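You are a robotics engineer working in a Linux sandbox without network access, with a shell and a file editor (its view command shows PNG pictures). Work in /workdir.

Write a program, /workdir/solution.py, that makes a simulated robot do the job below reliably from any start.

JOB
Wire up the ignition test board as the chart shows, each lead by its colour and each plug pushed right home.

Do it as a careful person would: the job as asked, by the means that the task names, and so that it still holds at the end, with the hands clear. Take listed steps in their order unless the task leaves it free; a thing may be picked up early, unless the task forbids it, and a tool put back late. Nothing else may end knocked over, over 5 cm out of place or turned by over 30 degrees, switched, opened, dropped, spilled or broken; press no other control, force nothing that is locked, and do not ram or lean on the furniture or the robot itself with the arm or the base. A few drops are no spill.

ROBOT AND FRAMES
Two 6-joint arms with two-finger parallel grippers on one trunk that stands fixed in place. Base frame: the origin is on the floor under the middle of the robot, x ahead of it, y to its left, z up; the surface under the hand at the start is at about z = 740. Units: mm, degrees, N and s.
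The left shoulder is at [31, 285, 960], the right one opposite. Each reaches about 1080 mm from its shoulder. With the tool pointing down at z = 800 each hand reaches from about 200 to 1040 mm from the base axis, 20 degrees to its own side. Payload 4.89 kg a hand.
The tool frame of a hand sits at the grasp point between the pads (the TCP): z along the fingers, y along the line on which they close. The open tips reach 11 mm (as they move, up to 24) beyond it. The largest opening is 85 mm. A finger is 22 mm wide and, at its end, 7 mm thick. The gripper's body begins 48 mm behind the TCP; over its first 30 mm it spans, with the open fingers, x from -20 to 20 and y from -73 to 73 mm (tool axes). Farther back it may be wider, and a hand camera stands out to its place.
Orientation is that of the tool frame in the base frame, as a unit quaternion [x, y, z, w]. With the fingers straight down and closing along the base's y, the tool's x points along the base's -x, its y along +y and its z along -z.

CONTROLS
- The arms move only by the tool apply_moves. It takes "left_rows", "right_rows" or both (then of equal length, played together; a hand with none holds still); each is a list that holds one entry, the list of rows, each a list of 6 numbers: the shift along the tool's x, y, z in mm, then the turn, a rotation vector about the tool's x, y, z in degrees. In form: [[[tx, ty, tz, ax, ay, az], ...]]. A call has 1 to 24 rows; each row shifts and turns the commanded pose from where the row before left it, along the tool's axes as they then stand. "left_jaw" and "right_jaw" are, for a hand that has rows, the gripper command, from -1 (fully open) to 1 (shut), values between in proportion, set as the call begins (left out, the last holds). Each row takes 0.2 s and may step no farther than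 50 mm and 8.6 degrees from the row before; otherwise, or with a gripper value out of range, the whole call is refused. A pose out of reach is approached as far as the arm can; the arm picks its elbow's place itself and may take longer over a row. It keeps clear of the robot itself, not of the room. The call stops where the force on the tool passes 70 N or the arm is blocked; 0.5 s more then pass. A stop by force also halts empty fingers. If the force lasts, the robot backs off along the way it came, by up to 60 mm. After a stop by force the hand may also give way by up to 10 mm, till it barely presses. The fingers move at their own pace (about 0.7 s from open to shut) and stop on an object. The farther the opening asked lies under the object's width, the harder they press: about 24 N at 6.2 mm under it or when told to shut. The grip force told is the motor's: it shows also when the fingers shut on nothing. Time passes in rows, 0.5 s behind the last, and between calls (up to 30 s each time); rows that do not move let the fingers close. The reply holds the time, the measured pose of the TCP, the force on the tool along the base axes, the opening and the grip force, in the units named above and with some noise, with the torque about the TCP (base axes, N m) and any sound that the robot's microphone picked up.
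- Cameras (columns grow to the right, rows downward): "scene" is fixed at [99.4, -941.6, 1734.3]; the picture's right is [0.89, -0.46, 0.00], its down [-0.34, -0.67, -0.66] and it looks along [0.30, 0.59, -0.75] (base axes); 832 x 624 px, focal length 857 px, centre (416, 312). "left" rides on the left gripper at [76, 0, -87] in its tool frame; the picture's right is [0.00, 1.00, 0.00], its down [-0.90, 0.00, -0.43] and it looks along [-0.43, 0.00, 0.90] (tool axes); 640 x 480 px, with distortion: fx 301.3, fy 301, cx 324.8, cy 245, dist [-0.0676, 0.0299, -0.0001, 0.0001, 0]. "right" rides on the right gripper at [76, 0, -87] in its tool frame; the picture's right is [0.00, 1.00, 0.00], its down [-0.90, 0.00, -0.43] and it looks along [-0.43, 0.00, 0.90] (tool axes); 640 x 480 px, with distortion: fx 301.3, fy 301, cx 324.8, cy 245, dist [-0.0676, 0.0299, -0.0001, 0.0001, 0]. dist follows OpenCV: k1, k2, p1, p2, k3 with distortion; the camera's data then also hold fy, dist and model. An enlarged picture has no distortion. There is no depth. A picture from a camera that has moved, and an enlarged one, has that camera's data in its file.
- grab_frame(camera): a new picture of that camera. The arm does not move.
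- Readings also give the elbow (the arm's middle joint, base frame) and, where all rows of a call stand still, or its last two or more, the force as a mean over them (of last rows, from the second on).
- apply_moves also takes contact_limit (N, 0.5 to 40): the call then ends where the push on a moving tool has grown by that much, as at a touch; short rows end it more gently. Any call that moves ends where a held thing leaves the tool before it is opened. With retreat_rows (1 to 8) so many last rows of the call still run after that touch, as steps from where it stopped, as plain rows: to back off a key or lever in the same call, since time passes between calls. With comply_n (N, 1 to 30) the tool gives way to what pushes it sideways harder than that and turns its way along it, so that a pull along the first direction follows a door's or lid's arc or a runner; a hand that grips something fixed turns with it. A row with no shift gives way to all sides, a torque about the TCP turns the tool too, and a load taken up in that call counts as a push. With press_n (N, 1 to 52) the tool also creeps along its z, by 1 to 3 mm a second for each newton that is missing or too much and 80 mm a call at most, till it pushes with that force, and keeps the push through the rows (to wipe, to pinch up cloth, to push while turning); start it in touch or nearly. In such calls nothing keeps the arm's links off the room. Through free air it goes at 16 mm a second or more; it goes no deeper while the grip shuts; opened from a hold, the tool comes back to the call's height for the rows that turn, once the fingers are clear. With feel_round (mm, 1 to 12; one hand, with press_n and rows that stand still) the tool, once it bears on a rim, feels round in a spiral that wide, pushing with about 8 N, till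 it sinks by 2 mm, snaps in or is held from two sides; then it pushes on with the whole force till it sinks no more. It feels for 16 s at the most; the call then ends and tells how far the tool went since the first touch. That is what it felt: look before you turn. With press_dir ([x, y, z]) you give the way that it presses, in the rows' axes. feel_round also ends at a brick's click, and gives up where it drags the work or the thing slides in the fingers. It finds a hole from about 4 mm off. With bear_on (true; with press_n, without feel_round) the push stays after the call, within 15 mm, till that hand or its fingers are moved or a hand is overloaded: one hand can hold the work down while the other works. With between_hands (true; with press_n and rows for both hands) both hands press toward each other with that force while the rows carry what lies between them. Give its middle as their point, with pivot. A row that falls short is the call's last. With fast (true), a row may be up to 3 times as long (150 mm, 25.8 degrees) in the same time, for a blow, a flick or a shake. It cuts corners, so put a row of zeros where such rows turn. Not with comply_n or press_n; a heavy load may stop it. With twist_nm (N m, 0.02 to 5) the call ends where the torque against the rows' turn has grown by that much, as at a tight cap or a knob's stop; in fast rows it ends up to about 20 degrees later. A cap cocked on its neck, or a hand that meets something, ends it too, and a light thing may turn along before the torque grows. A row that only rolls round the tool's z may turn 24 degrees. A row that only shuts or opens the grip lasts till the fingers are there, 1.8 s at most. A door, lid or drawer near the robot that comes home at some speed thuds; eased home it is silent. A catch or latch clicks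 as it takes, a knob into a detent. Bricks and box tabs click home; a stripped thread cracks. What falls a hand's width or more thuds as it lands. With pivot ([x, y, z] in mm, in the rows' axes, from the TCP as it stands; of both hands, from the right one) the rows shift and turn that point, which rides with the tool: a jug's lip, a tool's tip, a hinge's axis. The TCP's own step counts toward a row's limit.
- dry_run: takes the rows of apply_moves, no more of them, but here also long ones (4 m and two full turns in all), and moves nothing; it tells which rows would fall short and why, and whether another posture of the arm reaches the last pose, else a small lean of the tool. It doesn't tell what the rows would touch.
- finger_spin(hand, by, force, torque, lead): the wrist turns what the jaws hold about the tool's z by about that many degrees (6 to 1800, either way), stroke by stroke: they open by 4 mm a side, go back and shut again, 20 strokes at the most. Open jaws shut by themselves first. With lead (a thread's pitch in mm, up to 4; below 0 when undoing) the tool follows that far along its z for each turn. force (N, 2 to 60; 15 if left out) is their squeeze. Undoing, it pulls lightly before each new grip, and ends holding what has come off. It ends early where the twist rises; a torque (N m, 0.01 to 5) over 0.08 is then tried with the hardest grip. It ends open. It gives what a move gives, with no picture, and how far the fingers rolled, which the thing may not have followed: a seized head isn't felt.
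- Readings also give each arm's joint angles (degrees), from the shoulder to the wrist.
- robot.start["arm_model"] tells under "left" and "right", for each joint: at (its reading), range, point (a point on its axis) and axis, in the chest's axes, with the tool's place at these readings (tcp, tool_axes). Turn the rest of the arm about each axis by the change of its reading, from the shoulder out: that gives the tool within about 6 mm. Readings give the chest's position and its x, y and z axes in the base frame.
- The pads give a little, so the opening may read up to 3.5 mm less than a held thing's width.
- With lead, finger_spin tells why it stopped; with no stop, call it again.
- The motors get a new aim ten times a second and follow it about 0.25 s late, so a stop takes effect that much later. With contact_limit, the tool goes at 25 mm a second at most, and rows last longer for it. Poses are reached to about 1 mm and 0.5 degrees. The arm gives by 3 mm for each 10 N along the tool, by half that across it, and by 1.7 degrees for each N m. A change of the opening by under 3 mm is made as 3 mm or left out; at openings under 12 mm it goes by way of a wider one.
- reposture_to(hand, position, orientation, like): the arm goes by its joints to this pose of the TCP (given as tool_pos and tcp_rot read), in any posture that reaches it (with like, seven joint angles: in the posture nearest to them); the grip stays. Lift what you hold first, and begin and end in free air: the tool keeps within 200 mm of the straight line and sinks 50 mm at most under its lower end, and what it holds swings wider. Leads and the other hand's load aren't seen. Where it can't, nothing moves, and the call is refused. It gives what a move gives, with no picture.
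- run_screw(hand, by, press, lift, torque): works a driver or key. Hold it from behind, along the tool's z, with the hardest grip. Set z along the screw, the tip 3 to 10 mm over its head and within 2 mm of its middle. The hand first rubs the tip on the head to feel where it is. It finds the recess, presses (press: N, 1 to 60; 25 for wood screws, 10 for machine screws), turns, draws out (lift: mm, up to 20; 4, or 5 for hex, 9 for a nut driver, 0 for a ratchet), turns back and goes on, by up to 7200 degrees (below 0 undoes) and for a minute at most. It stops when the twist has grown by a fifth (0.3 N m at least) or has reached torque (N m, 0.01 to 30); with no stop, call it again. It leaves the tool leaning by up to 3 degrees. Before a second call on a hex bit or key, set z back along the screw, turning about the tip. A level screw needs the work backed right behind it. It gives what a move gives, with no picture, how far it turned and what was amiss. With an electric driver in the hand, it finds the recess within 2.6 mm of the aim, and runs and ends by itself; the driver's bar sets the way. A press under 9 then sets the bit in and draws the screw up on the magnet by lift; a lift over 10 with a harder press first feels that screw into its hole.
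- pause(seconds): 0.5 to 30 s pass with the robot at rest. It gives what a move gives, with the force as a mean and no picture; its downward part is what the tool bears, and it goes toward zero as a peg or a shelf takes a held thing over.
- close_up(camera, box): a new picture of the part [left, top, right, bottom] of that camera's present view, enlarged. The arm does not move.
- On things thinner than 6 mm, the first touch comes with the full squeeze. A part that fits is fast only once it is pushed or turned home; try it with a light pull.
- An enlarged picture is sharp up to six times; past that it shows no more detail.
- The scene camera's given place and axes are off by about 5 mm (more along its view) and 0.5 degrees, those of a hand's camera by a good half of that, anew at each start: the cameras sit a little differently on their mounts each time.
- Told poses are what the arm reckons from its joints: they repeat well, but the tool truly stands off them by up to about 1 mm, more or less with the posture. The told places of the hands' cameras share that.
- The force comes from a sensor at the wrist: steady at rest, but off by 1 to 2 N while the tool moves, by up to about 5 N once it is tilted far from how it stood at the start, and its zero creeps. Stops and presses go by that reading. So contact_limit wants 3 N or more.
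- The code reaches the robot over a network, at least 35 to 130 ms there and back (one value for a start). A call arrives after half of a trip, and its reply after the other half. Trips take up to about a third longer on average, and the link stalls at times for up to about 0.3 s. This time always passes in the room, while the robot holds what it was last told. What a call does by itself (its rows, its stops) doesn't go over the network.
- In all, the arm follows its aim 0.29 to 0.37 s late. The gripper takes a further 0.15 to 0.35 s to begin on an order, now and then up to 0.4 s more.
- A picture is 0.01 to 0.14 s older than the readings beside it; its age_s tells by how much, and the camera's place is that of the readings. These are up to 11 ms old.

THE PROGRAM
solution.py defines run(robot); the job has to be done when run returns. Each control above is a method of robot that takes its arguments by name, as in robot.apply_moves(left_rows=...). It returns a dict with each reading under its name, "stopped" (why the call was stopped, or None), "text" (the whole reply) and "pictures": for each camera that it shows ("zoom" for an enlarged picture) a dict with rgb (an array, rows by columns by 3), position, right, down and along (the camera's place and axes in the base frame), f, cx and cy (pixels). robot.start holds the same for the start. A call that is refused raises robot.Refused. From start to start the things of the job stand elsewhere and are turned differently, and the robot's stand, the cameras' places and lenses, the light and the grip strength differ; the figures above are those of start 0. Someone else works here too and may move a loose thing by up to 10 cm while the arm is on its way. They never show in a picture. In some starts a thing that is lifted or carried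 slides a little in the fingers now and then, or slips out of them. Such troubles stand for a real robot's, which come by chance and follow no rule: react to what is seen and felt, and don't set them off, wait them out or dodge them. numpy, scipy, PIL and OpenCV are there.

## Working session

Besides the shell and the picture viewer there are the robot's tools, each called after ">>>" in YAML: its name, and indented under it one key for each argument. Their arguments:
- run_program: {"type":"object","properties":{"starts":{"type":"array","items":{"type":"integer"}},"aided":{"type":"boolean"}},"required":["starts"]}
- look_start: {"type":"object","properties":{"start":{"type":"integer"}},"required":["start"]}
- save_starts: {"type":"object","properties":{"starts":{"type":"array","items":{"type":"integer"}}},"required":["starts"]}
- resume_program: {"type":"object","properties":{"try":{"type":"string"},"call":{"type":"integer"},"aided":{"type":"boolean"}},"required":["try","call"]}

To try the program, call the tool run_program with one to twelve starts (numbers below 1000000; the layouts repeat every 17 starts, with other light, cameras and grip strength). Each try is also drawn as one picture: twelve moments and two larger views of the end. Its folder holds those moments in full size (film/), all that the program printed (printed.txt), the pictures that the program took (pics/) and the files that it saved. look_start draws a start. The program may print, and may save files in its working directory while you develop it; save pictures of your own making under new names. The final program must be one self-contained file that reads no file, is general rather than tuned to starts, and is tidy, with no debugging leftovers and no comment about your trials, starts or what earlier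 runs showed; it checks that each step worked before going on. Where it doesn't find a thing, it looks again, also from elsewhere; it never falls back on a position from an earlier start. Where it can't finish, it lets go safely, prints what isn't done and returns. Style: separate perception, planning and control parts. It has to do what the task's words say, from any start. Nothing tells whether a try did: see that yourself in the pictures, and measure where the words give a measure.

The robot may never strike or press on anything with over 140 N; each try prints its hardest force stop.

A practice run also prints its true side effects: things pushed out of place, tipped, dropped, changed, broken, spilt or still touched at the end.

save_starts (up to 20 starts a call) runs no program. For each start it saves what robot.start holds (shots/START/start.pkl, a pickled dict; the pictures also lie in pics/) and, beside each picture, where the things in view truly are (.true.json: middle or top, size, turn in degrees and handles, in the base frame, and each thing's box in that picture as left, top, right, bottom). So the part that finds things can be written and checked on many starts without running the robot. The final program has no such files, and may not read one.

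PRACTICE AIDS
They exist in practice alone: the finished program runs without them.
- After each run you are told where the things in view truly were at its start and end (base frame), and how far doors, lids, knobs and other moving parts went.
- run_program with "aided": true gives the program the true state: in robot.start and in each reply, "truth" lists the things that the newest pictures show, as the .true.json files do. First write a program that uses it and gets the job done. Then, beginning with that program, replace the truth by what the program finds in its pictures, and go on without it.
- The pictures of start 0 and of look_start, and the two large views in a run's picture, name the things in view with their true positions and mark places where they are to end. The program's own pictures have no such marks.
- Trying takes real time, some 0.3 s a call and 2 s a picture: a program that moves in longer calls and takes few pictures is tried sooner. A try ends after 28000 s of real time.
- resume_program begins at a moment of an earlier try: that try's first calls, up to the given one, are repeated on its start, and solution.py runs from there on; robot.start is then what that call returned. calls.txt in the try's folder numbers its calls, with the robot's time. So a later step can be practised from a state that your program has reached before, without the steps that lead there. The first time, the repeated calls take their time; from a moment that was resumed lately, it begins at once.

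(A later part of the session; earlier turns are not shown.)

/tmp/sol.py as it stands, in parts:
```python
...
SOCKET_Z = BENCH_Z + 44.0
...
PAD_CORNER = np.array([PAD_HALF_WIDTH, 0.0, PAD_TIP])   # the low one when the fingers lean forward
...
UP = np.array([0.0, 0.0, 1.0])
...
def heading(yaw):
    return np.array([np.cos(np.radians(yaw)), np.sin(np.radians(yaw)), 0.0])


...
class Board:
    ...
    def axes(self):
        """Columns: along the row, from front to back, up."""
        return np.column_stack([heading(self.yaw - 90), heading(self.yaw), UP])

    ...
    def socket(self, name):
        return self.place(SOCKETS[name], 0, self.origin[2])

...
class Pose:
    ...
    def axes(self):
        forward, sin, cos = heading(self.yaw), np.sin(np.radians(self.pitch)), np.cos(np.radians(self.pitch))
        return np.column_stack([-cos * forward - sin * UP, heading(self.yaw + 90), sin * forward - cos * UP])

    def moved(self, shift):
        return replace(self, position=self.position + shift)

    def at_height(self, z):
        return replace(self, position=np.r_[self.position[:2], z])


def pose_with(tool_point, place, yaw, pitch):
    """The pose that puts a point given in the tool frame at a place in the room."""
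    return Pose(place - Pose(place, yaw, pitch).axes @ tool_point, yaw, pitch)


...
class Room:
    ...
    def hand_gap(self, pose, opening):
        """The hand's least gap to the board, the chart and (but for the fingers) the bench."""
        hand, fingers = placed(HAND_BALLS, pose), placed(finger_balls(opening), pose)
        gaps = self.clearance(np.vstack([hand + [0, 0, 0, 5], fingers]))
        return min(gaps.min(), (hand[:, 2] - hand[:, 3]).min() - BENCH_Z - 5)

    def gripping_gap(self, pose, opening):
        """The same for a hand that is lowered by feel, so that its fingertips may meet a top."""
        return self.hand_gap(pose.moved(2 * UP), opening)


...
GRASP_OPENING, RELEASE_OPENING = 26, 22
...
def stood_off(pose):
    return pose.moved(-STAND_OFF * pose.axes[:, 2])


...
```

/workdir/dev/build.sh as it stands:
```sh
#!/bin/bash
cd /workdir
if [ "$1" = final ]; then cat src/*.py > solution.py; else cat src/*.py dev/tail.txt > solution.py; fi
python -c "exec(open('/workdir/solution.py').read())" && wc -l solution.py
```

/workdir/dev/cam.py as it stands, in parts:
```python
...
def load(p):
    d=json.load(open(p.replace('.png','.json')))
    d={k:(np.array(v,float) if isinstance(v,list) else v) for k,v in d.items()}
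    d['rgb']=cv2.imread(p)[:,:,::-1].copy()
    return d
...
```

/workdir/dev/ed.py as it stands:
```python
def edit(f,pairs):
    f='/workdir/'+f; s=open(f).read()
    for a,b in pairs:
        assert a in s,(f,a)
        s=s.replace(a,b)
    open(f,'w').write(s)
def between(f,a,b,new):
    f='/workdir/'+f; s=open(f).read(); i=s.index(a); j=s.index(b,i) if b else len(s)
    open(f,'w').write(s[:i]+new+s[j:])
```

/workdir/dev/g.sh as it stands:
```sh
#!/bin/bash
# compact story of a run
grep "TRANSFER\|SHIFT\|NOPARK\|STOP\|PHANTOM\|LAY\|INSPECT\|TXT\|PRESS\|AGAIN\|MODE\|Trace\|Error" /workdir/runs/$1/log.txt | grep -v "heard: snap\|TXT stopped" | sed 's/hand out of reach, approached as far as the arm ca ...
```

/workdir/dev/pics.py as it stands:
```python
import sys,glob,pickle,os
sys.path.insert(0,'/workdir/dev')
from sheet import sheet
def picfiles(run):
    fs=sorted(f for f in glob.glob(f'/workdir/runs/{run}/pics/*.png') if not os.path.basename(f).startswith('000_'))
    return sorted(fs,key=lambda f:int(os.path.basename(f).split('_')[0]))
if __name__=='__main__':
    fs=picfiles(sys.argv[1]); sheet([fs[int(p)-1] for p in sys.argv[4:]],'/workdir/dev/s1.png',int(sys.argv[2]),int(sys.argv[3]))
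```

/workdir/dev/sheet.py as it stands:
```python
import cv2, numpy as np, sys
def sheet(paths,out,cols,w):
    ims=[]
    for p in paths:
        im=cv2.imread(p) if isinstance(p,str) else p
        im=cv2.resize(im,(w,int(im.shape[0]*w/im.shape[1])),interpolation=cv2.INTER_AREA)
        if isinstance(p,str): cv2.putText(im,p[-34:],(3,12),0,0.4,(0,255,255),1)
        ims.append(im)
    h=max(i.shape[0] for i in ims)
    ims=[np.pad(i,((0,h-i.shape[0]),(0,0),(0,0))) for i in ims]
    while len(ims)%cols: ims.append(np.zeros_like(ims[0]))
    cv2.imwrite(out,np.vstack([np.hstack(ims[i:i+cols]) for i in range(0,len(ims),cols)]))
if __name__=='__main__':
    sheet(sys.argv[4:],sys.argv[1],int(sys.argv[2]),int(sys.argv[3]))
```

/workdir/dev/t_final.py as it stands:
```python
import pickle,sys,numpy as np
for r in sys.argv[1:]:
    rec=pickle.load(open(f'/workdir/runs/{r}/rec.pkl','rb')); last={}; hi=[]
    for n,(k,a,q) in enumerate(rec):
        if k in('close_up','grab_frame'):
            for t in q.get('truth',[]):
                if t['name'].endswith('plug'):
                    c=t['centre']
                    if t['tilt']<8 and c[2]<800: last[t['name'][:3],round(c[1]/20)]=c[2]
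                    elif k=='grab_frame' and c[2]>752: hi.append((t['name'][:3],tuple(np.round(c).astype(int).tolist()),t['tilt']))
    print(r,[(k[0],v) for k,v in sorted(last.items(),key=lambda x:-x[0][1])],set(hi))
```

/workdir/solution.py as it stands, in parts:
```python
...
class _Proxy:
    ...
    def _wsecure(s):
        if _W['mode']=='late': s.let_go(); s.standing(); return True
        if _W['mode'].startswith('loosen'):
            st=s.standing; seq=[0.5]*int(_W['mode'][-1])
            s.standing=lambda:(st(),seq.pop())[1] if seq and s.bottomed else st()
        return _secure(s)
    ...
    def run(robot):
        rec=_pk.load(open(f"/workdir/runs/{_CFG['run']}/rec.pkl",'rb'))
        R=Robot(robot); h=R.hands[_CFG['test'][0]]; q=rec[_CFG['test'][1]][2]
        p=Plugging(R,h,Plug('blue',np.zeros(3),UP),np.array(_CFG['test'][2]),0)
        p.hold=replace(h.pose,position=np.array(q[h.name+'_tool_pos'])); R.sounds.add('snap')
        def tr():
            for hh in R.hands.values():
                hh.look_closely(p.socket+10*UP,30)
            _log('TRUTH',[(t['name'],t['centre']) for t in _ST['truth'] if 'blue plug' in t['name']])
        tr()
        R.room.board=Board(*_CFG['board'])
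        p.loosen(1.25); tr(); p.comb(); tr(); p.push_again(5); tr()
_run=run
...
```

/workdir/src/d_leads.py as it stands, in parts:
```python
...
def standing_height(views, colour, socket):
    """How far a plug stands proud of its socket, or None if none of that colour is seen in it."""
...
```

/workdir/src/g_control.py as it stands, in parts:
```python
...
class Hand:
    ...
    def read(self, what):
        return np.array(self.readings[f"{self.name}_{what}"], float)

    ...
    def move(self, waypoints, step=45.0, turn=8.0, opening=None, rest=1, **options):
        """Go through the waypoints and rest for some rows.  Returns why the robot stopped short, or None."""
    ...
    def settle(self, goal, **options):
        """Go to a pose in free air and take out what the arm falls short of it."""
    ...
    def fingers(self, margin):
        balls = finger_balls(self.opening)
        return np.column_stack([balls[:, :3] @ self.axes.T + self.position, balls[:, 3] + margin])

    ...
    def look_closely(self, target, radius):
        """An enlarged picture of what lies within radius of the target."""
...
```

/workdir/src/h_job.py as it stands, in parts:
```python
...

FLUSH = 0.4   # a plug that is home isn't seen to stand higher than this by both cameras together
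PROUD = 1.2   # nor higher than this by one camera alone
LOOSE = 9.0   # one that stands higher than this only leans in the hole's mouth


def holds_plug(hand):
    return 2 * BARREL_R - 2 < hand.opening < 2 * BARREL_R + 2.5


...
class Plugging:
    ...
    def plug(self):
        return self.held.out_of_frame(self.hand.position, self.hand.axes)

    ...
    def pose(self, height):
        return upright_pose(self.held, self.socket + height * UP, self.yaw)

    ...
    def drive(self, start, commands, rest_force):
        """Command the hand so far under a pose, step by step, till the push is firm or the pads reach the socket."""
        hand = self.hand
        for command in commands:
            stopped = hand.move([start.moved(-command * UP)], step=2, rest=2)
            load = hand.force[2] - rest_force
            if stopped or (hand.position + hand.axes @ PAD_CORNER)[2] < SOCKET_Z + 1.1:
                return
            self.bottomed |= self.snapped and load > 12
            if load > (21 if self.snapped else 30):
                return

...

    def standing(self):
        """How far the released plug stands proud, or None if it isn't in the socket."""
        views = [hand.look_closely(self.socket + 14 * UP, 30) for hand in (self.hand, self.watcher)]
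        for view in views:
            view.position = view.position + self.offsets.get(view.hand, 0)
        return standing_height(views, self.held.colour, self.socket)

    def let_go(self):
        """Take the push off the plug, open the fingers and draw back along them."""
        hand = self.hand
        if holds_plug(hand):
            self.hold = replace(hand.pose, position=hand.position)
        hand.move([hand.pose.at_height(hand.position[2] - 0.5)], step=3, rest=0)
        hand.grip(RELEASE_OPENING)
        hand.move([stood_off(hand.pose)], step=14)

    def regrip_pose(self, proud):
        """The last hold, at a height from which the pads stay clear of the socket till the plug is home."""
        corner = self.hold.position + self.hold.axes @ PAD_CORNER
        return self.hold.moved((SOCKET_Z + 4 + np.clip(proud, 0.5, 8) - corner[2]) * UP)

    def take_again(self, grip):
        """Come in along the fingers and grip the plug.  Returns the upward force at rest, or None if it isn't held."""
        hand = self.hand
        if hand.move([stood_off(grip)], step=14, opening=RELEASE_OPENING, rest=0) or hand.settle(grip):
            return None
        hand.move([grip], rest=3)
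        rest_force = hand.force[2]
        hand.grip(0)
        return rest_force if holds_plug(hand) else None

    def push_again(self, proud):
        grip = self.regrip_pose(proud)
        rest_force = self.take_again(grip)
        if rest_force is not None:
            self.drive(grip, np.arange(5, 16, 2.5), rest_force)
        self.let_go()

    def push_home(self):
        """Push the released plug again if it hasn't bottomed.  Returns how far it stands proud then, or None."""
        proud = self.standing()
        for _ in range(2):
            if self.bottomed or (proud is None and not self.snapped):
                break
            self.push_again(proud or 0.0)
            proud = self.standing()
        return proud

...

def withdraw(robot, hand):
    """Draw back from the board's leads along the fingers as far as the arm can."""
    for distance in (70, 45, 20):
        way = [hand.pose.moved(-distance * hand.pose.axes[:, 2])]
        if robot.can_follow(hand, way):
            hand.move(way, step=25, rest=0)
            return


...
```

```bash
cd /workdir && for s in 34 35; do echo == $s; grep -v "nogo\|track\|watch\|  old\|  ends" runs/021_start$s/log.txt | grep -A19 "SWITCH OFF c" | cut -c1-235 | head -64; done; echo; dev/g.sh 021_start35 | grep -v "AGAIN\|MODE"; dev/g.sh 021_start44 | grep -v "AGAIN\|MODE"; python dev/t_final.py 021_start44
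```

```text
== 34
[235 t327 p68] TRANSFER black [ -18.1 -145.3    6. ] yaw158 tilt0 s0.41 SWITCH OFF c0.00 left 45 0
[245 t342 p71]   pick (array([-4. , -0. , 25.6]), 45) open 12.5 grip 27.9 z 765.5
[251 t354 p73]   held black [581.1   8.4 825.5] yaw-2 tilt88 s0.45 d [-1.  -0.3 -0.6] dtip [-0.1 -0.1 -0.6]  err[ 0.3 -1.6 -1.5] truetilt88
[254 t356 p75]   held black [582.5   8.6 812.1] yaw88 tilt90 s0.45 d [ 0.6 -0.3  0.7] dtip [ 0.5 -0.3  0.7]  err[ 1.5 -1.4 -0.9] truetilt90
[257 t357 p77]   held black [581.5   8.7 810.8] yaw113 tilt89 s0.46 d [-0.   0.3 -0.7] dtip [-0.2  0.5 -0.7]  err[ 1.5 -1.2 -1.2] truetilt90
[257 t357 p77]   line_up True miss [-0.2  0.2  2.8]
[259 t360 p77]   MODE late
[263 t363 p79]   held black [581.6   9.  801.9] yaw60 tilt89 s0.32 d [-0.4  0.2  0.4] dtip [-0.1  0.1  0.4]  err[ 0.6 -0.9 -1.1] truetilt89
[263 t363 p79]   push True False -2.0/1 3.8/6 6.1/9 6.2/2 F [2.7 1.9 1.8]
[268 t367 p81]   standing black 5.0  err[ 0.6 -1.1 -6. ] truetilt89
[270 t372 p81] TRANSFER -> True
[270 t372 p81]   stepped {'red': 0, 'black': 0} 31
[276 t379 p84] TRANSFER blue [ 344.2 -241.1    6.1] yaw-97 tilt-0 s0.67 CDI PULSE c0.24 left 45 0
[286 t395 p87]   pick (array([-3.1, -0. , 24.9]), 45) open 12.5 grip 27.4 z 766.0
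[292 t407 p89]   held blue [581.4  85.3 826.3] yaw-110 tilt89 s0.60 d [0.1 0.6 0.5] dtip [0.  0.3 0.5]  err[ 0.4 -0.8 -0.7] truetilt88
[297 t411 p91]   held blue [582.   84.7 811.4] yaw-103 tilt89 s0.59 d [0.  0.4 0.2] dtip [-0.1  0.5  0.2]  err[ 0.  -0.4 -0.6] truetilt89
[297 t411 p91]   line_up True miss [0.4 0.5 3.4]
[299 t414 p91]   MODE again
[301 t418 p91]   TXT heard: snap
[303 t421 p91]   push True False -2.3/1 3.9/7 7.5/15 12.1/10* 12.1/17 13.0/19 F [ 1.5  6.8 19.4]
== 35
[839 t1228 p250] TRANSFER black [ 74.2 -50.4  19.5] yaw-179 tilt53 s0.47 SWITCH OFF c0.00 left 45 0
[849 t1240 p253]   pick (array([-3.6, -0. , 24.8]), 45) open 12.3 grip 27.8 z 783.7
[854 t1250 p255]   held black [485.   63.7 825.4] yaw160 tilt80 s0.36 d [ 4.2  2.6 -0.1] dtip [0.7 4.  0.3]  err[ 1.1  2.1 -1.5] truetilt81
[858 t1253 p257]   held black [479.4  60.3 811.8] yaw34 tilt86 s0.42 d [-1.1  0.5  0.8] dtip [ 0.2 -0.1  0.8]  err[-0.2  2.5 -0.2] truetilt81
[858 t1253 p257]   line_up True miss [-0.   0.2  3.9]
[860 t1256 p257]   MODE again
[866 t1263 p259]   held black [478.5  59.9 802. ] yaw7 tilt84 s0.26 d [-0.5 -0.6  5.5] dtip [ 0.9 -1.1  5.6]  err[-0.8  2.  -1. ] truetilt81
[866 t1263 p259]   push True False -7.3/1 -1.6/7 0.6/20 2.7/19 5.3/20 5.8/3 F [-1.   4.8  2.6]
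[871 t1267 p261]   standing black 5.5  err[-0.2  3.  -7. ] truetilt85
[878 t1277 p261]   AGAIN False 42.4/1/o22 9.6/0/o22 9.6/0/o22 9.6/1/o0 9.6/1/o0 8.5/0/o22 42.2/1/o22 F [-0.2  2.6  0.6]
[880 t1277 p263]   standing black 6.75  err[-2.2  1.  -7. ] truetilt84
[888 t1287 p263]   AGAIN False 44.1/1/o22 10.9/0/o22 10.8/1/o22 10.8/1/o22 10.9/1/o0 10.9/1/o0 10.9/1/o22 43.7/0/o22 F [0.1 2.3 0.5]
[890 t1287 p265]   standing black 10.0  err[ -0.2   1.  -10. ] truetilt88
[891 t1292 p265] TRANSFER -> False
[891 t1292 p265]   stepped {'red': 0, 'blue': 0, 'green': 0, 'yellow': 0, 'black': 1} 80
[915 t1321 p277]   stepped {'red': 0, 'blue': 0, 'green': 0, 'yellow': 0, 'black': 3} 84
[939 t1351 p289]   stepped {'red': 0, 'blue': 0, 'green': 0, 'yellow': 0, 'black': 5} 89
[963 t1381 p301]   stepped {'red': 0, 'blue': 0, 'green': 0, 'yellow': 0, 'black': 7} 93
[987 t1411 p313]   stepped {'red': 0, 'blue': 0, 'green': 0, 'yellow': 0, 'black': 9} 97
[1011 t1442 p325]   stepped {'red': 0, 'blue': 0, 'green': 0, 'yellow': 0, 'black': 11} 102

[31 t50 p15] TRANSFER red [ 581.1 -137.5 6.1] yaw-75 tilt-0 s0.63 REGULATOR DC c0.31 left 45 -15
[106 t165 p31] TRANSFER red [ 353.4 -132.5 6.3] yaw155 tilt0 s0.54 BATTERY PLUS c0.00 left 45 -30
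[161 t242 p47] SHIFT blue [ 278.7 -160.8 -20.3] open 25 to [ 338.7 -182. -17.3] yaw81>79 cost0.68
[178 t275 p51] TRANSFER blue [ 340.2 -182.8 6.3] yaw-101 tilt-1 s0.56 CDI PULSE c0.54 left 45 0
[250 t378 p67] SHIFT blue [ 39.8 -85.5 -11.4] open 16 to [ 99.7 -123.9 -11.3] yaw-34>-36 cost0.37
[267 t414 p71] TRANSFER blue [ 75.3 -154.3 7.1] yaw-175 tilt4 s0.54 STATOR PULSE c0.00 right 45 0
[318 t483 p91] SHIFT green [320.8 -88.9 -20.3] open 25 to [ 290.8 -158. -17.3] yaw-90>-76 cost0.40
[336 t519 p95] TRANSFER green [588.3 -80.8 6.1] yaw-72 tilt0 s0.59 STATOR CHARGE c0.18 right 45 0
[390 t597 p109] TRANSFER green [ 269.2 -153.1 6.4] yaw178 tilt0 s0.63 REGULATOR AC c0.00 right 45 0
[458 t691 p125] TRANSFER yellow [-87.7 -86.5 6.1] yaw85 tilt-0 s0.43 CDI COIL c0.46 right 45 30
[516 t774 p142] TRANSFER yellow [ 215.5 -106.1 6.1] yaw-103 tilt-0 s0.28 COIL IN c0.00 left 45 30
[527 t792 p145] STOP (left hand): the held thing left the tool
[529 t795 p145] LAY_DOWN => False
[535 t802 p148] TRANSFER yellow [ 218.4 -106.9 6.1] yaw-103 tilt0 s0.41 COIL IN c0.80 left 45 30
[595 t895 p159] STOP (left hand): the force on the tool passed its limit at 70 N (the readings are from after the stop)
[595 t895 p159] TXT heard: pop
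[659 t983 p175] INSPECT []
[667 t989 p180] SHIFT black [ 10.6 -41.6 30.2] open 16 to [ 128.7 -153.9 27.3] yaw-5>114 cost1.82
[758 t1128 p214] TRANSFER black [ 55.3 -39.4 19.5] yaw136 tilt53 s0.27 CDI KEY c1.85 left 38 0 => False
[788 t1163 p231] TRANSFER black [ -55.7 -104.7 6.1] yaw67 tilt-0 s0.47 CDI KEY c0.00 left 52 0
[839 t1228 p250] TRANSFER black [ 74.2 -50.4 19.5] yaw-179 tilt53 s0.47 SWITCH OFF c0.00 left 45 0
[1142 t1613 p376] INSPECT []
[30 t47 p15] TRANSFER blue [ 377.2 -142.6 6.8] yaw-93 tilt-2 s0.60 CDI PULSE c0.54 left 45 0
[107 t161 p31] SHIFT blue [ 40. -148.1 -20.3] open 13 to [ 101.6 -182.3 -17.3] yaw-16>-19 cost0.41
[125 t197 p35] TRANSFER blue [ 99.8 -156.8 6.9] yaw-166 tilt4 s0.62 STATOR PULSE c0.00 right 45 0
[178 t275 p51] TRANSFER green [ 321.3 -246.4 6. ] yaw115 tilt0 s0.58 REGULATOR AC c0.79 right 45 0
[259 t387 p71] TRANSFER green [ 614. -100.6 6.9] yaw-144 tilt-0 s0.50 STATOR CHARGE c0.00 right 45 0
[270 t408 p74] STOP (right hand): the held thing left the tool
[272 t411 p74] LAY_DOWN => False
[278 t418 p77] SHIFT green [436.5 -75.8 -20.3] open 25 to [ 406.5 -158. -17.3] yaw-66>-19 cost0.30
[295 t450 p81] TRANSFER green [ 408.5 -154.8 6.3] yaw148 tilt1 s0.56 STATOR CHARGE c0.00 right 45 0
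[336 t507 p95] TRANSFER red [ 469.1 -128.6 6.1] yaw92 tilt0 s0.51 BATTERY PLUS c0.78 left 45 -30
[390 t586 p109] TRANSFER red [ 786.4 -106.4 6.1] yaw-152 tilt-0 s0.53 REGULATOR DC c0.00 right 45 60
[456 t683 p122] TXT heard: pop => True
[460 t693 p123] TXT heard: thud
[518 t783 p136] INSPECT []
[524 t790 p139] SHIFT red [419.2 -67.6 -20.3] open 16 to [ 406.9 -133.2 -17.3] yaw83>140 cost0.50
[541 t824 p143] TRANSFER red [ 388. -159.3 6.1] yaw147 tilt0 s0.54 BATTERY PLUS c0.00 left 45 -30
[595 t901 p159] SHIFT yellow UNX [-64.4 -91.6 -17.7] open 25 to [ -33.7 -188.6 -14.8] yaw-118>-46 cost0.30
[614 t941 p163] SHIFT black [ 163. -113.2 -20.3] open 25 to [ 223. -158. -17.3] yaw87>83 cost0.39
[633 t978 p169] TRANSFER black [ -78.1 -112.6 6.1] yaw81 tilt0 s0.50 CDI KEY c0.19 right 45 0
[708 t1090 p183] NOPARK right [389.8 175.6 880.7]
[715 t1104 p186] TRANSFER black [ 246.4 -153.4 6.7] yaw-176 tilt0 s0.35 SWITCH OFF c0.00 left 45 0
[752 t1154 p200] SHIFT yellow [221.7 -82.3 -20.3] open 25 to [ 191.7 -158. -17.3] yaw82>100 cost0.43
[770 t1188 p204] TRANSFER yellow [ 194.3 -157. 6.1] yaw-103 tilt0 s0.57 CDI COIL c0.27 left 45 0
[821 t1262 p218] TRANSFER yellow [ -49.1 -160.8 6.2] yaw161 tilt1 s0.50 COIL IN c0.00 left 45 60
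[955 t1432 p255] INSPECT []
021_start44 [('yel', 791.0), ('yel', 791.0), ('bla', 791.0), ('blu', 791.0), ('bla', 791.0), ('blu', 797.0), ('blu', 791.0), ('gre', 791.0), ('gre', 791.0), ('red', 791.0), ('red', 791.0)] set()
```

```bash
cd /workdir && awk -F'[][ ]' '$2>=550 && $2<=670' runs/021_start35/log.txt | grep -v "nogo\|track\|watch" | cut -c1-260 | head -40; python - <<'EOF'
import pickle,numpy as np
np.set_printoptions(precision=1,suppress=True,linewidth=200)
rec=pickle.load(open('/workdir/runs/021_start35/rec.pkl','rb'))
for i in range(583,600):
    n,k,q=rec[i]
    if n=='apply_moves':
        h='left' if 'left_rows' in k else 'right'; r=np.array(k[h+'_rows'][0])
        print(i,h,len(r),r.sum(0),{a:b for a,b in k.items() if 'rows' not in a},q[h+'_tool_pos'],q[h+'_ft_force'],q[h+'_opening'],q['stopped'])
EOF
```

```text
[556 t835 p153]   held yellow [479.8 302.3 825. ] yaw-143 tilt85 s0.68 d [-0.4  1.  -0.8] dtip [-1.9 -0.2 -0.7]  err[-0.6  1.  -0.9] truetilt85
[559 t837 p155]   held yellow [480.5 301.5 811.4] yaw-51 tilt89 s0.64 d [ 0.  -0.1  0.1] dtip [ 0.  -0.2  0.1]  err[-0.4  1.4 -0.6] truetilt90
[559 t837 p155]   line_up True miss [0.3 0.2 3.4]
[561 t840 p155]   MODE loosen1
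[563 t844 p155]   TXT heard: snap
[565 t847 p155]   push True True -1.7/1 3.8/7 7.5/18 11.5/14* 11.6/20 12.4/25 F [-0.5  3.1 24.7]
[570 t851 p157]   standing yellow -0.5  err[-0.5  1.  -0. ] truetilt90
[580 t869 p157]   LOOSEN
[580 t869 p157]   AGAIN False 40.3/0/o22 4.9/0/o22 3.7/1/o22 4.8/0/o22 4.7/0/o22 6.7/6/o13 7.5/-1/o13 7.6/-1/o13 7.8/0/o23 42.7/1/o23 F [-0.6  1.7  0.8]
[585 t879 p157]   COMB
[585 t879 p157]   AGAIN False 18.6/1/o23 18.7/1/o23 17.9/0/o23 2.4/1/o23 43.5/0/o23 F [-1.1  1.8  0. ]
[587 t879 p159]   standing yellow -0.75  err[-0.5  1.  -0. ] truetilt89
[595 t895 p159]   STOP stopped in row 4 (left hand): the force on the tool passed its limit at 70 N (the readings are from after the stop); the commanded pose is now the measured one
[595 t895 p159]   TXT heard: pop
[595 t895 p159]   TXT stopped in row 4 (left hand): the force on the tool passed its limit at 70 N (the readings are from after the stop); the commanded
[597 t898 p159]   TXT heard: snap
[598 t900 p159]   AGAIN True 40.2/1/o23 4.6/0/o23 4.6/0/o23 4.6/-0/o23 4.9/1/o13 4.5/13/o13 1.5/11/o12 -0.3/-1/o2 -0.3/4/o2 -0.3/0/o22* 32.7/-0/o22 F [-1.3  2.2 -0.3]
[600 t900 p161]   standing yellow 0.0  err[-0.5  1.  -1. ] truetilt88
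[602 t906 p161] TRANSFER -> True
[602 t906 p161]   stepped {'red': 0, 'blue': 0, 'green': 0, 'yellow': 0} 58
[604 t908 p162]   standing yellow 2.25  err[-0.5  1.  -1. ] truetilt88
[606 t910 p163]   standing yellow 2.25  err[-0.5  1.  -1. ] truetilt88
[619 t930 p163]   AGAIN True 41.6/0/o22 6.4/-0/o22 6.3/0/o22 6.3/0/o22 6.3/0/o12 5.4/12/o12 5.1/18/o12 2.9/19/o12 0.3/18/o12 0.4/4/o12 0.4/0/o22 34.9/-0/o22 F [-1.6  1.9 -0.1]
[622 t934 p164]   standing yellow 1.0  err[-0.5  1.  -0. ] truetilt89
[624 t936 p165]   standing yellow 0.5  err[-0.4  1.  -0. ] truetilt90
[626 t938 p166]   standing blue 0.5  err[-0.3  1.  -0. ] truetilt89
[628 t941 p167]   standing blue 5.75  err[-0.1 -0.  -6. ] truetilt87
[630 t944 p168]   standing blue 4.5  err[-0.1 -0.  -6. ] truetilt87
[633 t950 p169]   standing blue 6.25  err[-0.1 -0.  -6. ] truetilt87
[635 t952 p170]   standing blue 10.25  err[-0.1 -0.  -6. ] truetilt87
[643 t965 p170]   TXT heard: snap
[648 t973 p170]   AGAIN True 47.7/1/o22 10.3/2/o22 10.3/1/o22 10.8/2/o12 9.6/12/o12 8.5/17/o12 4.8/13/o12* 4.6/18/o12 3.7/22/o12 3.8/5/o12 3.8/2/o22 40.7/1/o22 F [-1.5  1.1  1.2]
[651 t976 p171]   standing blue 0.25  err[-0.1  1.  -0. ] truetilt89
[653 t977 p172]   standing green -0.5  err[-0.  1. -0.] truetilt90
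[655 t979 p173]   standing green -0.25  err[ 0.1  1.  -0. ] truetilt90
[657 t980 p174]   standing red -0.5  err[ 0.1  1.  -0. ] truetilt90
[659 t983 p175]   standing red -0.25  err[ 0.3  1.  -0. ] truetilt90
[659 t983 p175] INSPECT []
[665 t989 p178]   ends black [-129.8  -82.6    6.1] yaw85 tilt0 s0.46 w40 | black [-19.5 -38.   11.9] yaw131 tilt27 s0.36 w41
[667 t989 p180] SHIFT black [ 10.6 -41.6  30.2] open 16 to [ 128.7 -153.9   27.3] yaw-5>114 cost1.82
583 left 2 [0.5 0.3 0.3 0.  0.  0. ] {} [473.9, 296.8, 825.5] [-1.8, 1.4, 0.3] 22.9 None
584 left 12 [21.9  0.  -1.1  0.   0.   0. ] {'contact_limit': 10} [461.4, 289.3, 810.0] [-1.5, 1.8, 0.6] 22.9 None
585 left 12 [ -5.5   0.8 -57.    0.    0.    0. ] {} [426.3, 270.4, 851.1] [-1.1, 1.8, 0.0] 22.9 None
588 left 1 [2.3 0.  1.9 0.  0.  0. ] {'left_jaw': 0.48235294117647054} [426.2, 270.6, 847.8] [-0.9, 2.5, 0.6] 22.9 None
589 left 6 [ 0.  0. 55.  0.  0.  0.] {} [463.0, 291.8, 812.2] [-1.6, 2.0, 0.5] 22.9 None
590 left 2 [ 0.8 -0.1 -1.   0.   0.   0. ] {} [462.0, 291.2, 812.2] [-1.9, 1.6, 0.1] 22.9 None
591 left 4 [0. 0. 0. 0. 0. 0.] {} [462.0, 291.2, 812.2] [-1.7, 2.0, -0.1] 22.9 None
592 left 1 [0. 0. 0. 0. 0. 0.] {'left_jaw': 1.0} [461.7, 291.3, 812.5] [-2.5, 3.1, 1.1] 12.8 None
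593 left 5 [3.8 0.  3.2 0.  0.  0. ] {} [461.5, 290.9, 812.0] [-2.1, 2.4, 13.0] 12.8 None
594 left 4 [1.9 0.  1.6 0.  0.  0. ] {} [461.4, 290.0, 809.0] [4.6, 0.7, 10.6] 11.7 None
595 left 4 [1.9 0.  1.6 0.  0.  0. ] {} [457.8, 284.4, 807.3] [-3.8, -2.4, -0.7] 2.0 stopped in row 4 (left hand): the force on the tool passed its limit at 70 N (the readings are from after the stop); the commanded pose is now the measured one
596 left 1 [ 0.4 -0.   0.3  0.1 -0.  -0.2] {} [458.3, 284.1, 807.3] [-3.0, -3.8, 4.2] 2.0 None
597 left 1 [0. 0. 0. 0. 0. 0.] {'left_jaw': 0.48235294117647054} [458.0, 283.9, 807.2] [-1.4, 1.4, 0.3] 22.0 None
598 left 5 [  0.   0. -55.   0.   0.   0.] {} [422.7, 264.8, 840.2] [-1.3, 2.2, -0.3] 22.0 None
```

```bash
cd /workdir && python dev/pics.py 021_start35 3 440 156 157 158 159 160 161 258 259 260 261 262 263
```

```text
(no output)
```

View /workdir/dev/s1.png

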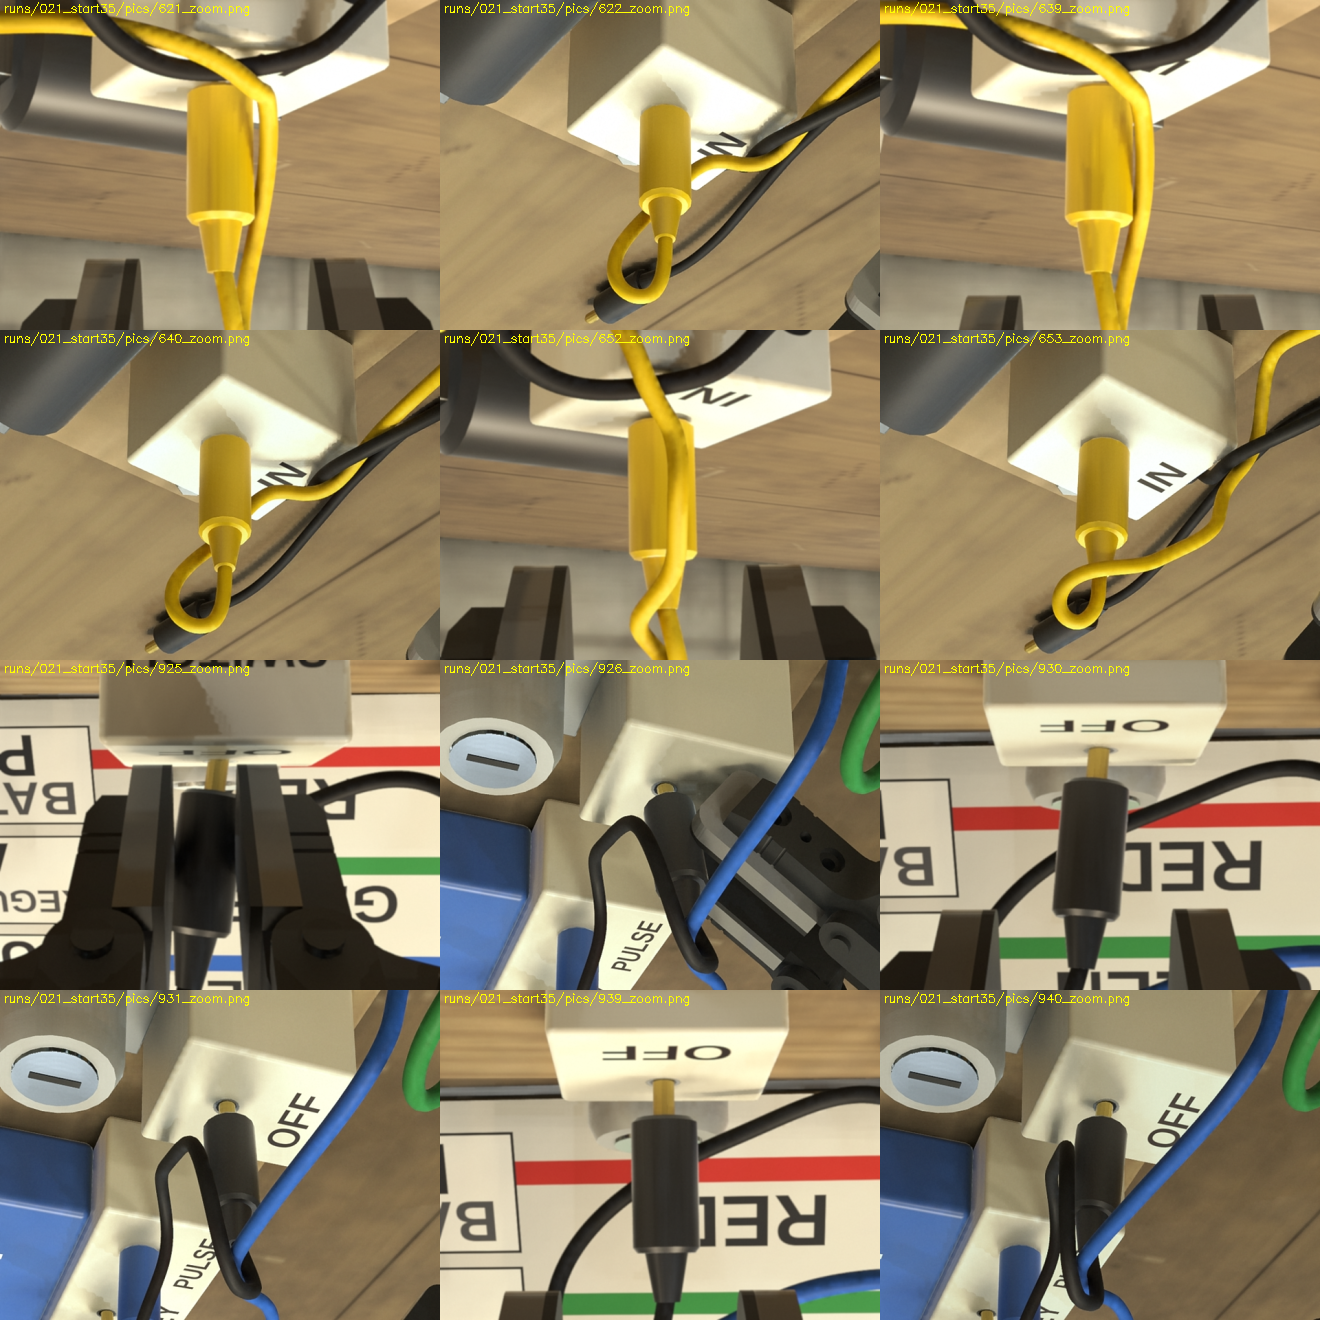

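```bash
cd /workdir && grep -c AGAIN runs/016*/log.txt; grep -h "push True False" runs/016*/log.txt | cut -c1-140; python - <<'EOF'
import pickle,glob,re,numpy as np,collections
c=collections.Counter(); o0=collections.Counter()
for d in sorted(glob.glob('/workdir/runs/01[56]*')):
    rec=pickle.load(open(d+'/rec.pkl','rb')); L=open(d+'/log.txt').read().splitlines()
    for i,l in enumerate(L):
        if 'push True' in l:
            n=int(re.match(r'\[(\d+)',l)[1]); k=len(re.findall(r'[\d.]+/-?\d+',l))
            calls=[r for r in rec[max(n-k-2,0):n+1] if r[0]=='apply_moves'][-k:]
            h='left' if 'left_rows' in calls[-1][1] else 'right'
            o=[q[h+'_opening'] for _,_,q in calls]
            c[round(o[0]-min(o),1)]+=1; o0[o[0]]+=1
print(sorted(c.items())); print(sorted(o0.items()))
c=collections.Counter()
for d in sorted(glob.glob('/workdir/runs/02[01]*')):
    rec=pickle.load(open(d+'/rec.pkl','rb')); L=open(d+'/log.txt').read().splitlines()
    for l in L:
        if 'AGAIN' in l and '/o1' in l:
            n=int(re.match(r'\[(\d+)',l)[1]); k=len(re.findall(r'/o\d+',l))
            calls=rec[n-k+1:n+1]; h='left' if 'left_rows' in calls[-1][1] else 'right'
            o=[q[h+'_opening'] for _,_,q in calls if q[h+'_opening']<18]
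            c[(o[0],round(o[0]-min(o),1))]+=1
print(sorted(c.items()))
EOF
```

```text
runs/016_start38/log.txt:0
runs/016_start39/log.txt:0
runs/016_start43/log.txt:0
runs/016_start45/log.txt:0
runs/016_start46/log.txt:0
runs/016_start47/log.txt:0
runs/016_start48/log.txt:0
runs/016_start49/log.txt:0
runs/016_start50/log.txt:0
runs/016_start51/log.txt:0
[53 t97 p22]   push True False -0.9/-1 5.1/3 11.5/10* 11.6/15 F [-2.3 -0.1 14.8]
[273 t467 p92]   push True False -1.6/1 4.2/6 8.2/16 10.8/17* F [ 1.8  3.6 17.1]
[385 t640 p129]   push True False -1.5/1 3.9/7 7.6/16 11.7/13* F [-0.2  2.7 12.9]
[477 t785 p155]   push True False -1.3/2 4.9/6 11.0/10* F [-0.8  4.1  9.5]
[93 t150 p34]   push True False -1.5/0 3.9/7 7.0/13 11.8/10* 11.7/16 F [-1.5  2.5 15.5]
[457 t707 p139]   push True False -1.3/-1 4.1/4 7.4/11 7.9/14 11.5/13* F [-0.6  3.7 12.9]
[306 t475 p99]   push True False -1.0/-0 5.1/5 11.5/7* F [-3.3  4.9  7.2]
[(0.0, 190), (0.3, 4), (0.4, 1), (0.5, 5)]
[(11.9, 8), (12.0, 55), (12.1, 18), (12.2, 19), (12.3, 28), (12.4, 43), (12.5, 29)]
[((12.0, 0.0), 60), ((12.0, 0.5), 1), ((12.1, 0.0), 3), ((12.2, 0.0), 17), ((12.2, 9.9), 1), ((12.3, 0.0), 22), ((12.3, 0.2), 4), ((12.3, 0.3), 2), ((12.4, 0.0), 20), ((12.4, 0.4), 6), ((12.5, 0.0), 42), ((12.5, 0.3), 4), ((12.5, 0.5), 8), ((12.8, 0.0), 1), ((12.8, 10.8), 1)]
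```

```bash
cd /workdir && cat > /tmp/e5.py <<'EOF'
import sys; sys.path.insert(0,'/workdir/dev')
from ed import *
f='src/h_job.py'
edit(f,[
("LOOSE = 9.0   # one","LOOSE = 10.6  # one"),
('''        """Command the hand so far under a pose, step by step, till the push is firm or the pads reach the socket."""
        hand = self.hand
''','''        """Command the hand so far under a pose, step by step, till the push is firm.

        It ends early if the pads reach the socket or the plug begins to work out of them."""
        hand, width = self.hand, self.hand.opening
'''),
("            if stopped or (hand.position + hand.axes @ PAD_CORNER)[2] < SOCKET_Z + 1.1:\n",
 "            if stopped or (hand.position + hand.axes @ PAD_CORNER)[2] < SOCKET_Z + 1.1 or hand.opening < width - 0.75:\n"),
])
between(f,"    def standing(self):","def withdraw(robot, hand):",'''    def let_go(self):
        """Take the push off the plug, and open the fingers."""
        hand = self.hand
        if holds_plug(hand):
            self.hold = replace(hand.pose, position=hand.position)
        hand.move([hand.pose.at_height(hand.position[2] - 0.5)], step=3, rest=0)
        hand.grip(RELEASE_OPENING)

    def standing(self):
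        """Draw back from the released plug.  Returns how far it stands proud, or None if it isn't in the socket."""
        self.hand.move([stood_off(self.hold)], step=14)
        views = [hand.look_closely(self.socket + 14 * UP, 30) for hand in (self.hand, self.watcher)]
        for view in views:
            view.position = view.position + self.offsets.get(view.hand, 0)
        return standing_height(views, self.held.colour, self.socket)

    def beside(self, short, height):
        """The last hold, but with the pads' low corners so far short of the hole and so high over the socket."""
        closing = self.hold.axes[:, 1]
        corner = self.socket + ((self.hold.position - self.socket) @ closing) * closing - short * heading(self.hold.yaw)
        return pose_with(PAD_CORNER, np.r_[corner[:2], SOCKET_Z + height], self.hold.yaw, self.hold.pitch)

    def regrip_pose(self, proud):
        """As deep a grip as there is room for, from which the pads stay clear of the socket till the plug is home."""
        short = next((s for s in (7, 9) if self.robot.room.hand_gap(self.beside(s, 3), RELEASE_OPENING) > 0), 11)
        return self.beside(short, 4 + np.clip(proud, 0.5, 9))

    def take_again(self, grip):
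        """Grip the plug as it stands in the socket.  Returns the upward force at rest, or None if it isn't held."""
        hand = self.hand
        if hand.settle(grip):
            return None
        hand.move([grip], rest=3)
        rest_force = hand.force[2]
        hand.grip(0)
        return rest_force if holds_plug(hand) else None

    def push_again(self, proud):
        grip = self.regrip_pose(proud)
        rest_force = self.take_again(grip)
        if rest_force is not None:
            self.drive(grip, np.arange(5, 14 + proud, 2.5), rest_force)
        self.let_go()

    def push_home(self, proud):
        """Push the released plug again till it has bottomed.  Returns how far it stands proud then, or None."""
        for _ in range(3):
            if not self.bottomed:
                self.push_again(proud or 0.0)
            proud = self.standing()
            if self.bottomed or (proud is None and not self.snapped):
                break
        return proud

    def loosen(self, proud):
        """Draw the plug out of its snap and leave it standing in the hole."""
        hand, grip = self.hand, self.regrip_pose(proud)
        if self.take_again(grip) is not None:
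            self.bottomed = False
            for lift in np.arange(3, 10, 1.5):
                if hand.move([grip.moved(lift * UP)], step=2, rest=2) or hand.position[2] > grip.position[2] + 3:
                    break
            if hand.position[2] > grip.position[2] + 5:
                hand.move([grip.moved(-4 * UP)], step=0.6, contact_limit=4)
        self.let_go()

    def comb(self):
        """With a pad on each side of the loosened plug, draw a wire out from under its barrel."""
        hand = self.hand
        short = next((s for s in (-3, 0, 3) if self.robot.room.gripping_gap(self.beside(s, 2), RELEASE_OPENING) > -2), None)
        if short is not None and not hand.move([self.beside(12, 18)], step=6) and not hand.settle(self.beside(short, 18)):
            hand.move([self.beside(short, 2), self.beside(12, 2)], step=3, contact_limit=10)
            hand.move([hand.pose.moved(16 * UP)], step=6)

    def secure(self):
        """Let go, and see that the plug is home.  Returns whether it is in the socket.

        One that has bottomed and still stands proud sits on a wire."""
        self.let_go()
        proud = self.push_home(0.0 if self.snapped else UNSNAPPED)
        if self.bottomed and proud is not None and proud > FLUSH:
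            self.loosen(proud)
            self.comb()
            proud = self.push_home(self.standing())
        return self.snapped if proud is None else proud < LOOSE


''')
edit(f,[("""FLUSH = 0.4   # a plug that is home isn't seen to stand higher than this by both cameras together
PROUD = 1.2   # nor higher than this by one camera alone
LOOSE = 10.6  # one that stands higher than this only leans in the hole's mouth
""","""# How far a plug is seen to stand proud of its socket.
FLUSH, PROUD = 0.4, 1.2   # at most, when it is home: by both cameras together, and by one alone
UNSNAPPED = 5.0           # when it has only been set in
LOOSE = 10.6              # at least, when it only leans in the hole's mouth
""")])
f='dev/tail.txt'
edit(f,[("s.let_go(); s.standing(); return True","s.let_go(); s.standing(); return True"),
("p.loosen(1.25); tr(); p.comb(); tr(); p.push_again(5); tr()","R.room.plugged={'CDI KEY':'black'}; p.loosen(1.25); p.comb(); h.move([stood_off(p.hold)],step=14); tr(); p.push_again(5); tr()")])
EOF
python /tmp/e5.py; echo "{'run':'017_start34','call':297,'test':['left',292,[581.5,83.9,784.0]],'board':(np.array([581.3,248.9,784.]),0.078)}" > dev/cfg.txt && dev/build.sh
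```

```text
2226 solution.py
```

>>> resume_program:
  try: "017_start34"
  call: 297
  aided: true

```text
start 34: the program ran to its end; ended at 448 s after 30 calls; force stops 0; side effects: black lead is still touched; picture: runs/022_start34/film.png
truly, at the start (base frame, mm): yellow lead middle [470.0, 137.0, 742.0]; yellow plug middle [470.0, 298.0, 746.0], turned 180.0 degrees; yellow plug middle [469.0, -22.0, 746.0], turned 180.0 degrees; black lead middle [412.0, 112.0, 742.0]; black plug middle [420.0, 271.0, 746.0], turned 177.0 degrees; black plug middle [404.0, -48.0, 746.0], turned 177.0 degrees; blue lead middle [359.0, 60.0, 742.0]; blue plug middle [378.0, 218.0, 746.0], turned 173.0 degrees; blue plug middle [340.0, -99.0, 746.0], turned 173.0 degrees; green lead middle [447.0, -297.0, 742.0]; green plug middle [466.0, -138.0, 746.0], turned 173.0 degrees; green plug middle [428.0, -456.0, 746.0], turned 173.0 degrees; red lead middle [396.0, -298.0, 742.0]; red plug middle [416.0, -139.0, 746.0], turned 173.0 degrees; red plug middle [375.0, -456.0, 746.0], turned 173.0 degrees; wiring chart middle [818.0, -119.0, 873.0], turned -94.0 degrees
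truly, at the end (base frame, mm): yellow lead middle [470.0, 138.0, 742.0]; yellow plug middle [470.0, 298.0, 746.0], turned 180.0 degrees; yellow plug middle [469.0, -22.0, 746.0], turned 2.0 degrees; black lead middle [575.0, 98.0, 812.0]; black plug middle [581.0, 11.0, 797.0], turned 21.0 degrees; black plug middle [581.0, 125.0, 791.0], turned -179.0 degrees; blue lead middle [536.0, 153.0, 795.0]; blue plug middle [412.0, 210.0, 746.0], turned 73.0 degrees; blue plug middle [581.0, 85.0, 791.0], turned 176.0 degrees; green lead middle [447.0, -297.0, 742.0]; green plug middle [467.0, -138.0, 746.0], turned 173.0 degrees; green plug middle [428.0, -456.0, 746.0], turned -7.0 degrees; red lead middle [580.0, -268.0, 826.0]; red plug middle [581.0, -355.0, 796.0], turned 13.0 degrees; red plug middle [581.0, -250.0, 791.0], turned -178.0 degrees; wiring chart middle [818.0, -119.0, 873.0], turned -94.0 degrees
[30 t448 p6] cpu 0 MB 125 T 0 S 0 P 3
```

```bash
cd /workdir && cut -c1-330 runs/022_start34/log.txt
```

```text
[2 t0 p2] TRUTH [('blue plug', [412.0, 210.0, 746.0]), ('blue plug', [581.0, 85.0, 793.0])]
[10 t422 p2]   LOOSEN
[10 t422 p2]   AGAIN False 5.4/1/o22 4.7/1/o22 4.7/1/o22 4.7/1/o12 6.0/-6/o12 9.7/-1/o12 9.7/-2/o12 9.8/1/o22 F [1.8 2.1 0.6]
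[14 t429 p2]   COMB
[14 t429 p2]   AGAIN False 17.4/0/o22 18.0/1/o22 2.0/3/o22 17.4/0/o22 F [2.1 2.  0.3]
[17 t431 p4] TRUTH [('blue plug', [412.0, 211.0, 746.0]), ('blue plug', [582.0, 85.0, 798.0])]
[28 t448 p4]   AGAIN True 8.8/2/o22 8.8/1/o22 8.9/2/o12 7.3/9/o12 6.5/13/o12 2.0/10/o12 1.9/15/o12 1.7/20/o12 1.4/25/o12 1.7/5/o12 1.7/1/o22 F [2.  1.6 1.3]
[30 t448 p6] TRUTH [('blue plug', [412.0, 210.0, 746.0]), ('blue plug', [581.0, 85.0, 791.0])]
[30 t448 p6] cpu 0 MB 125
```

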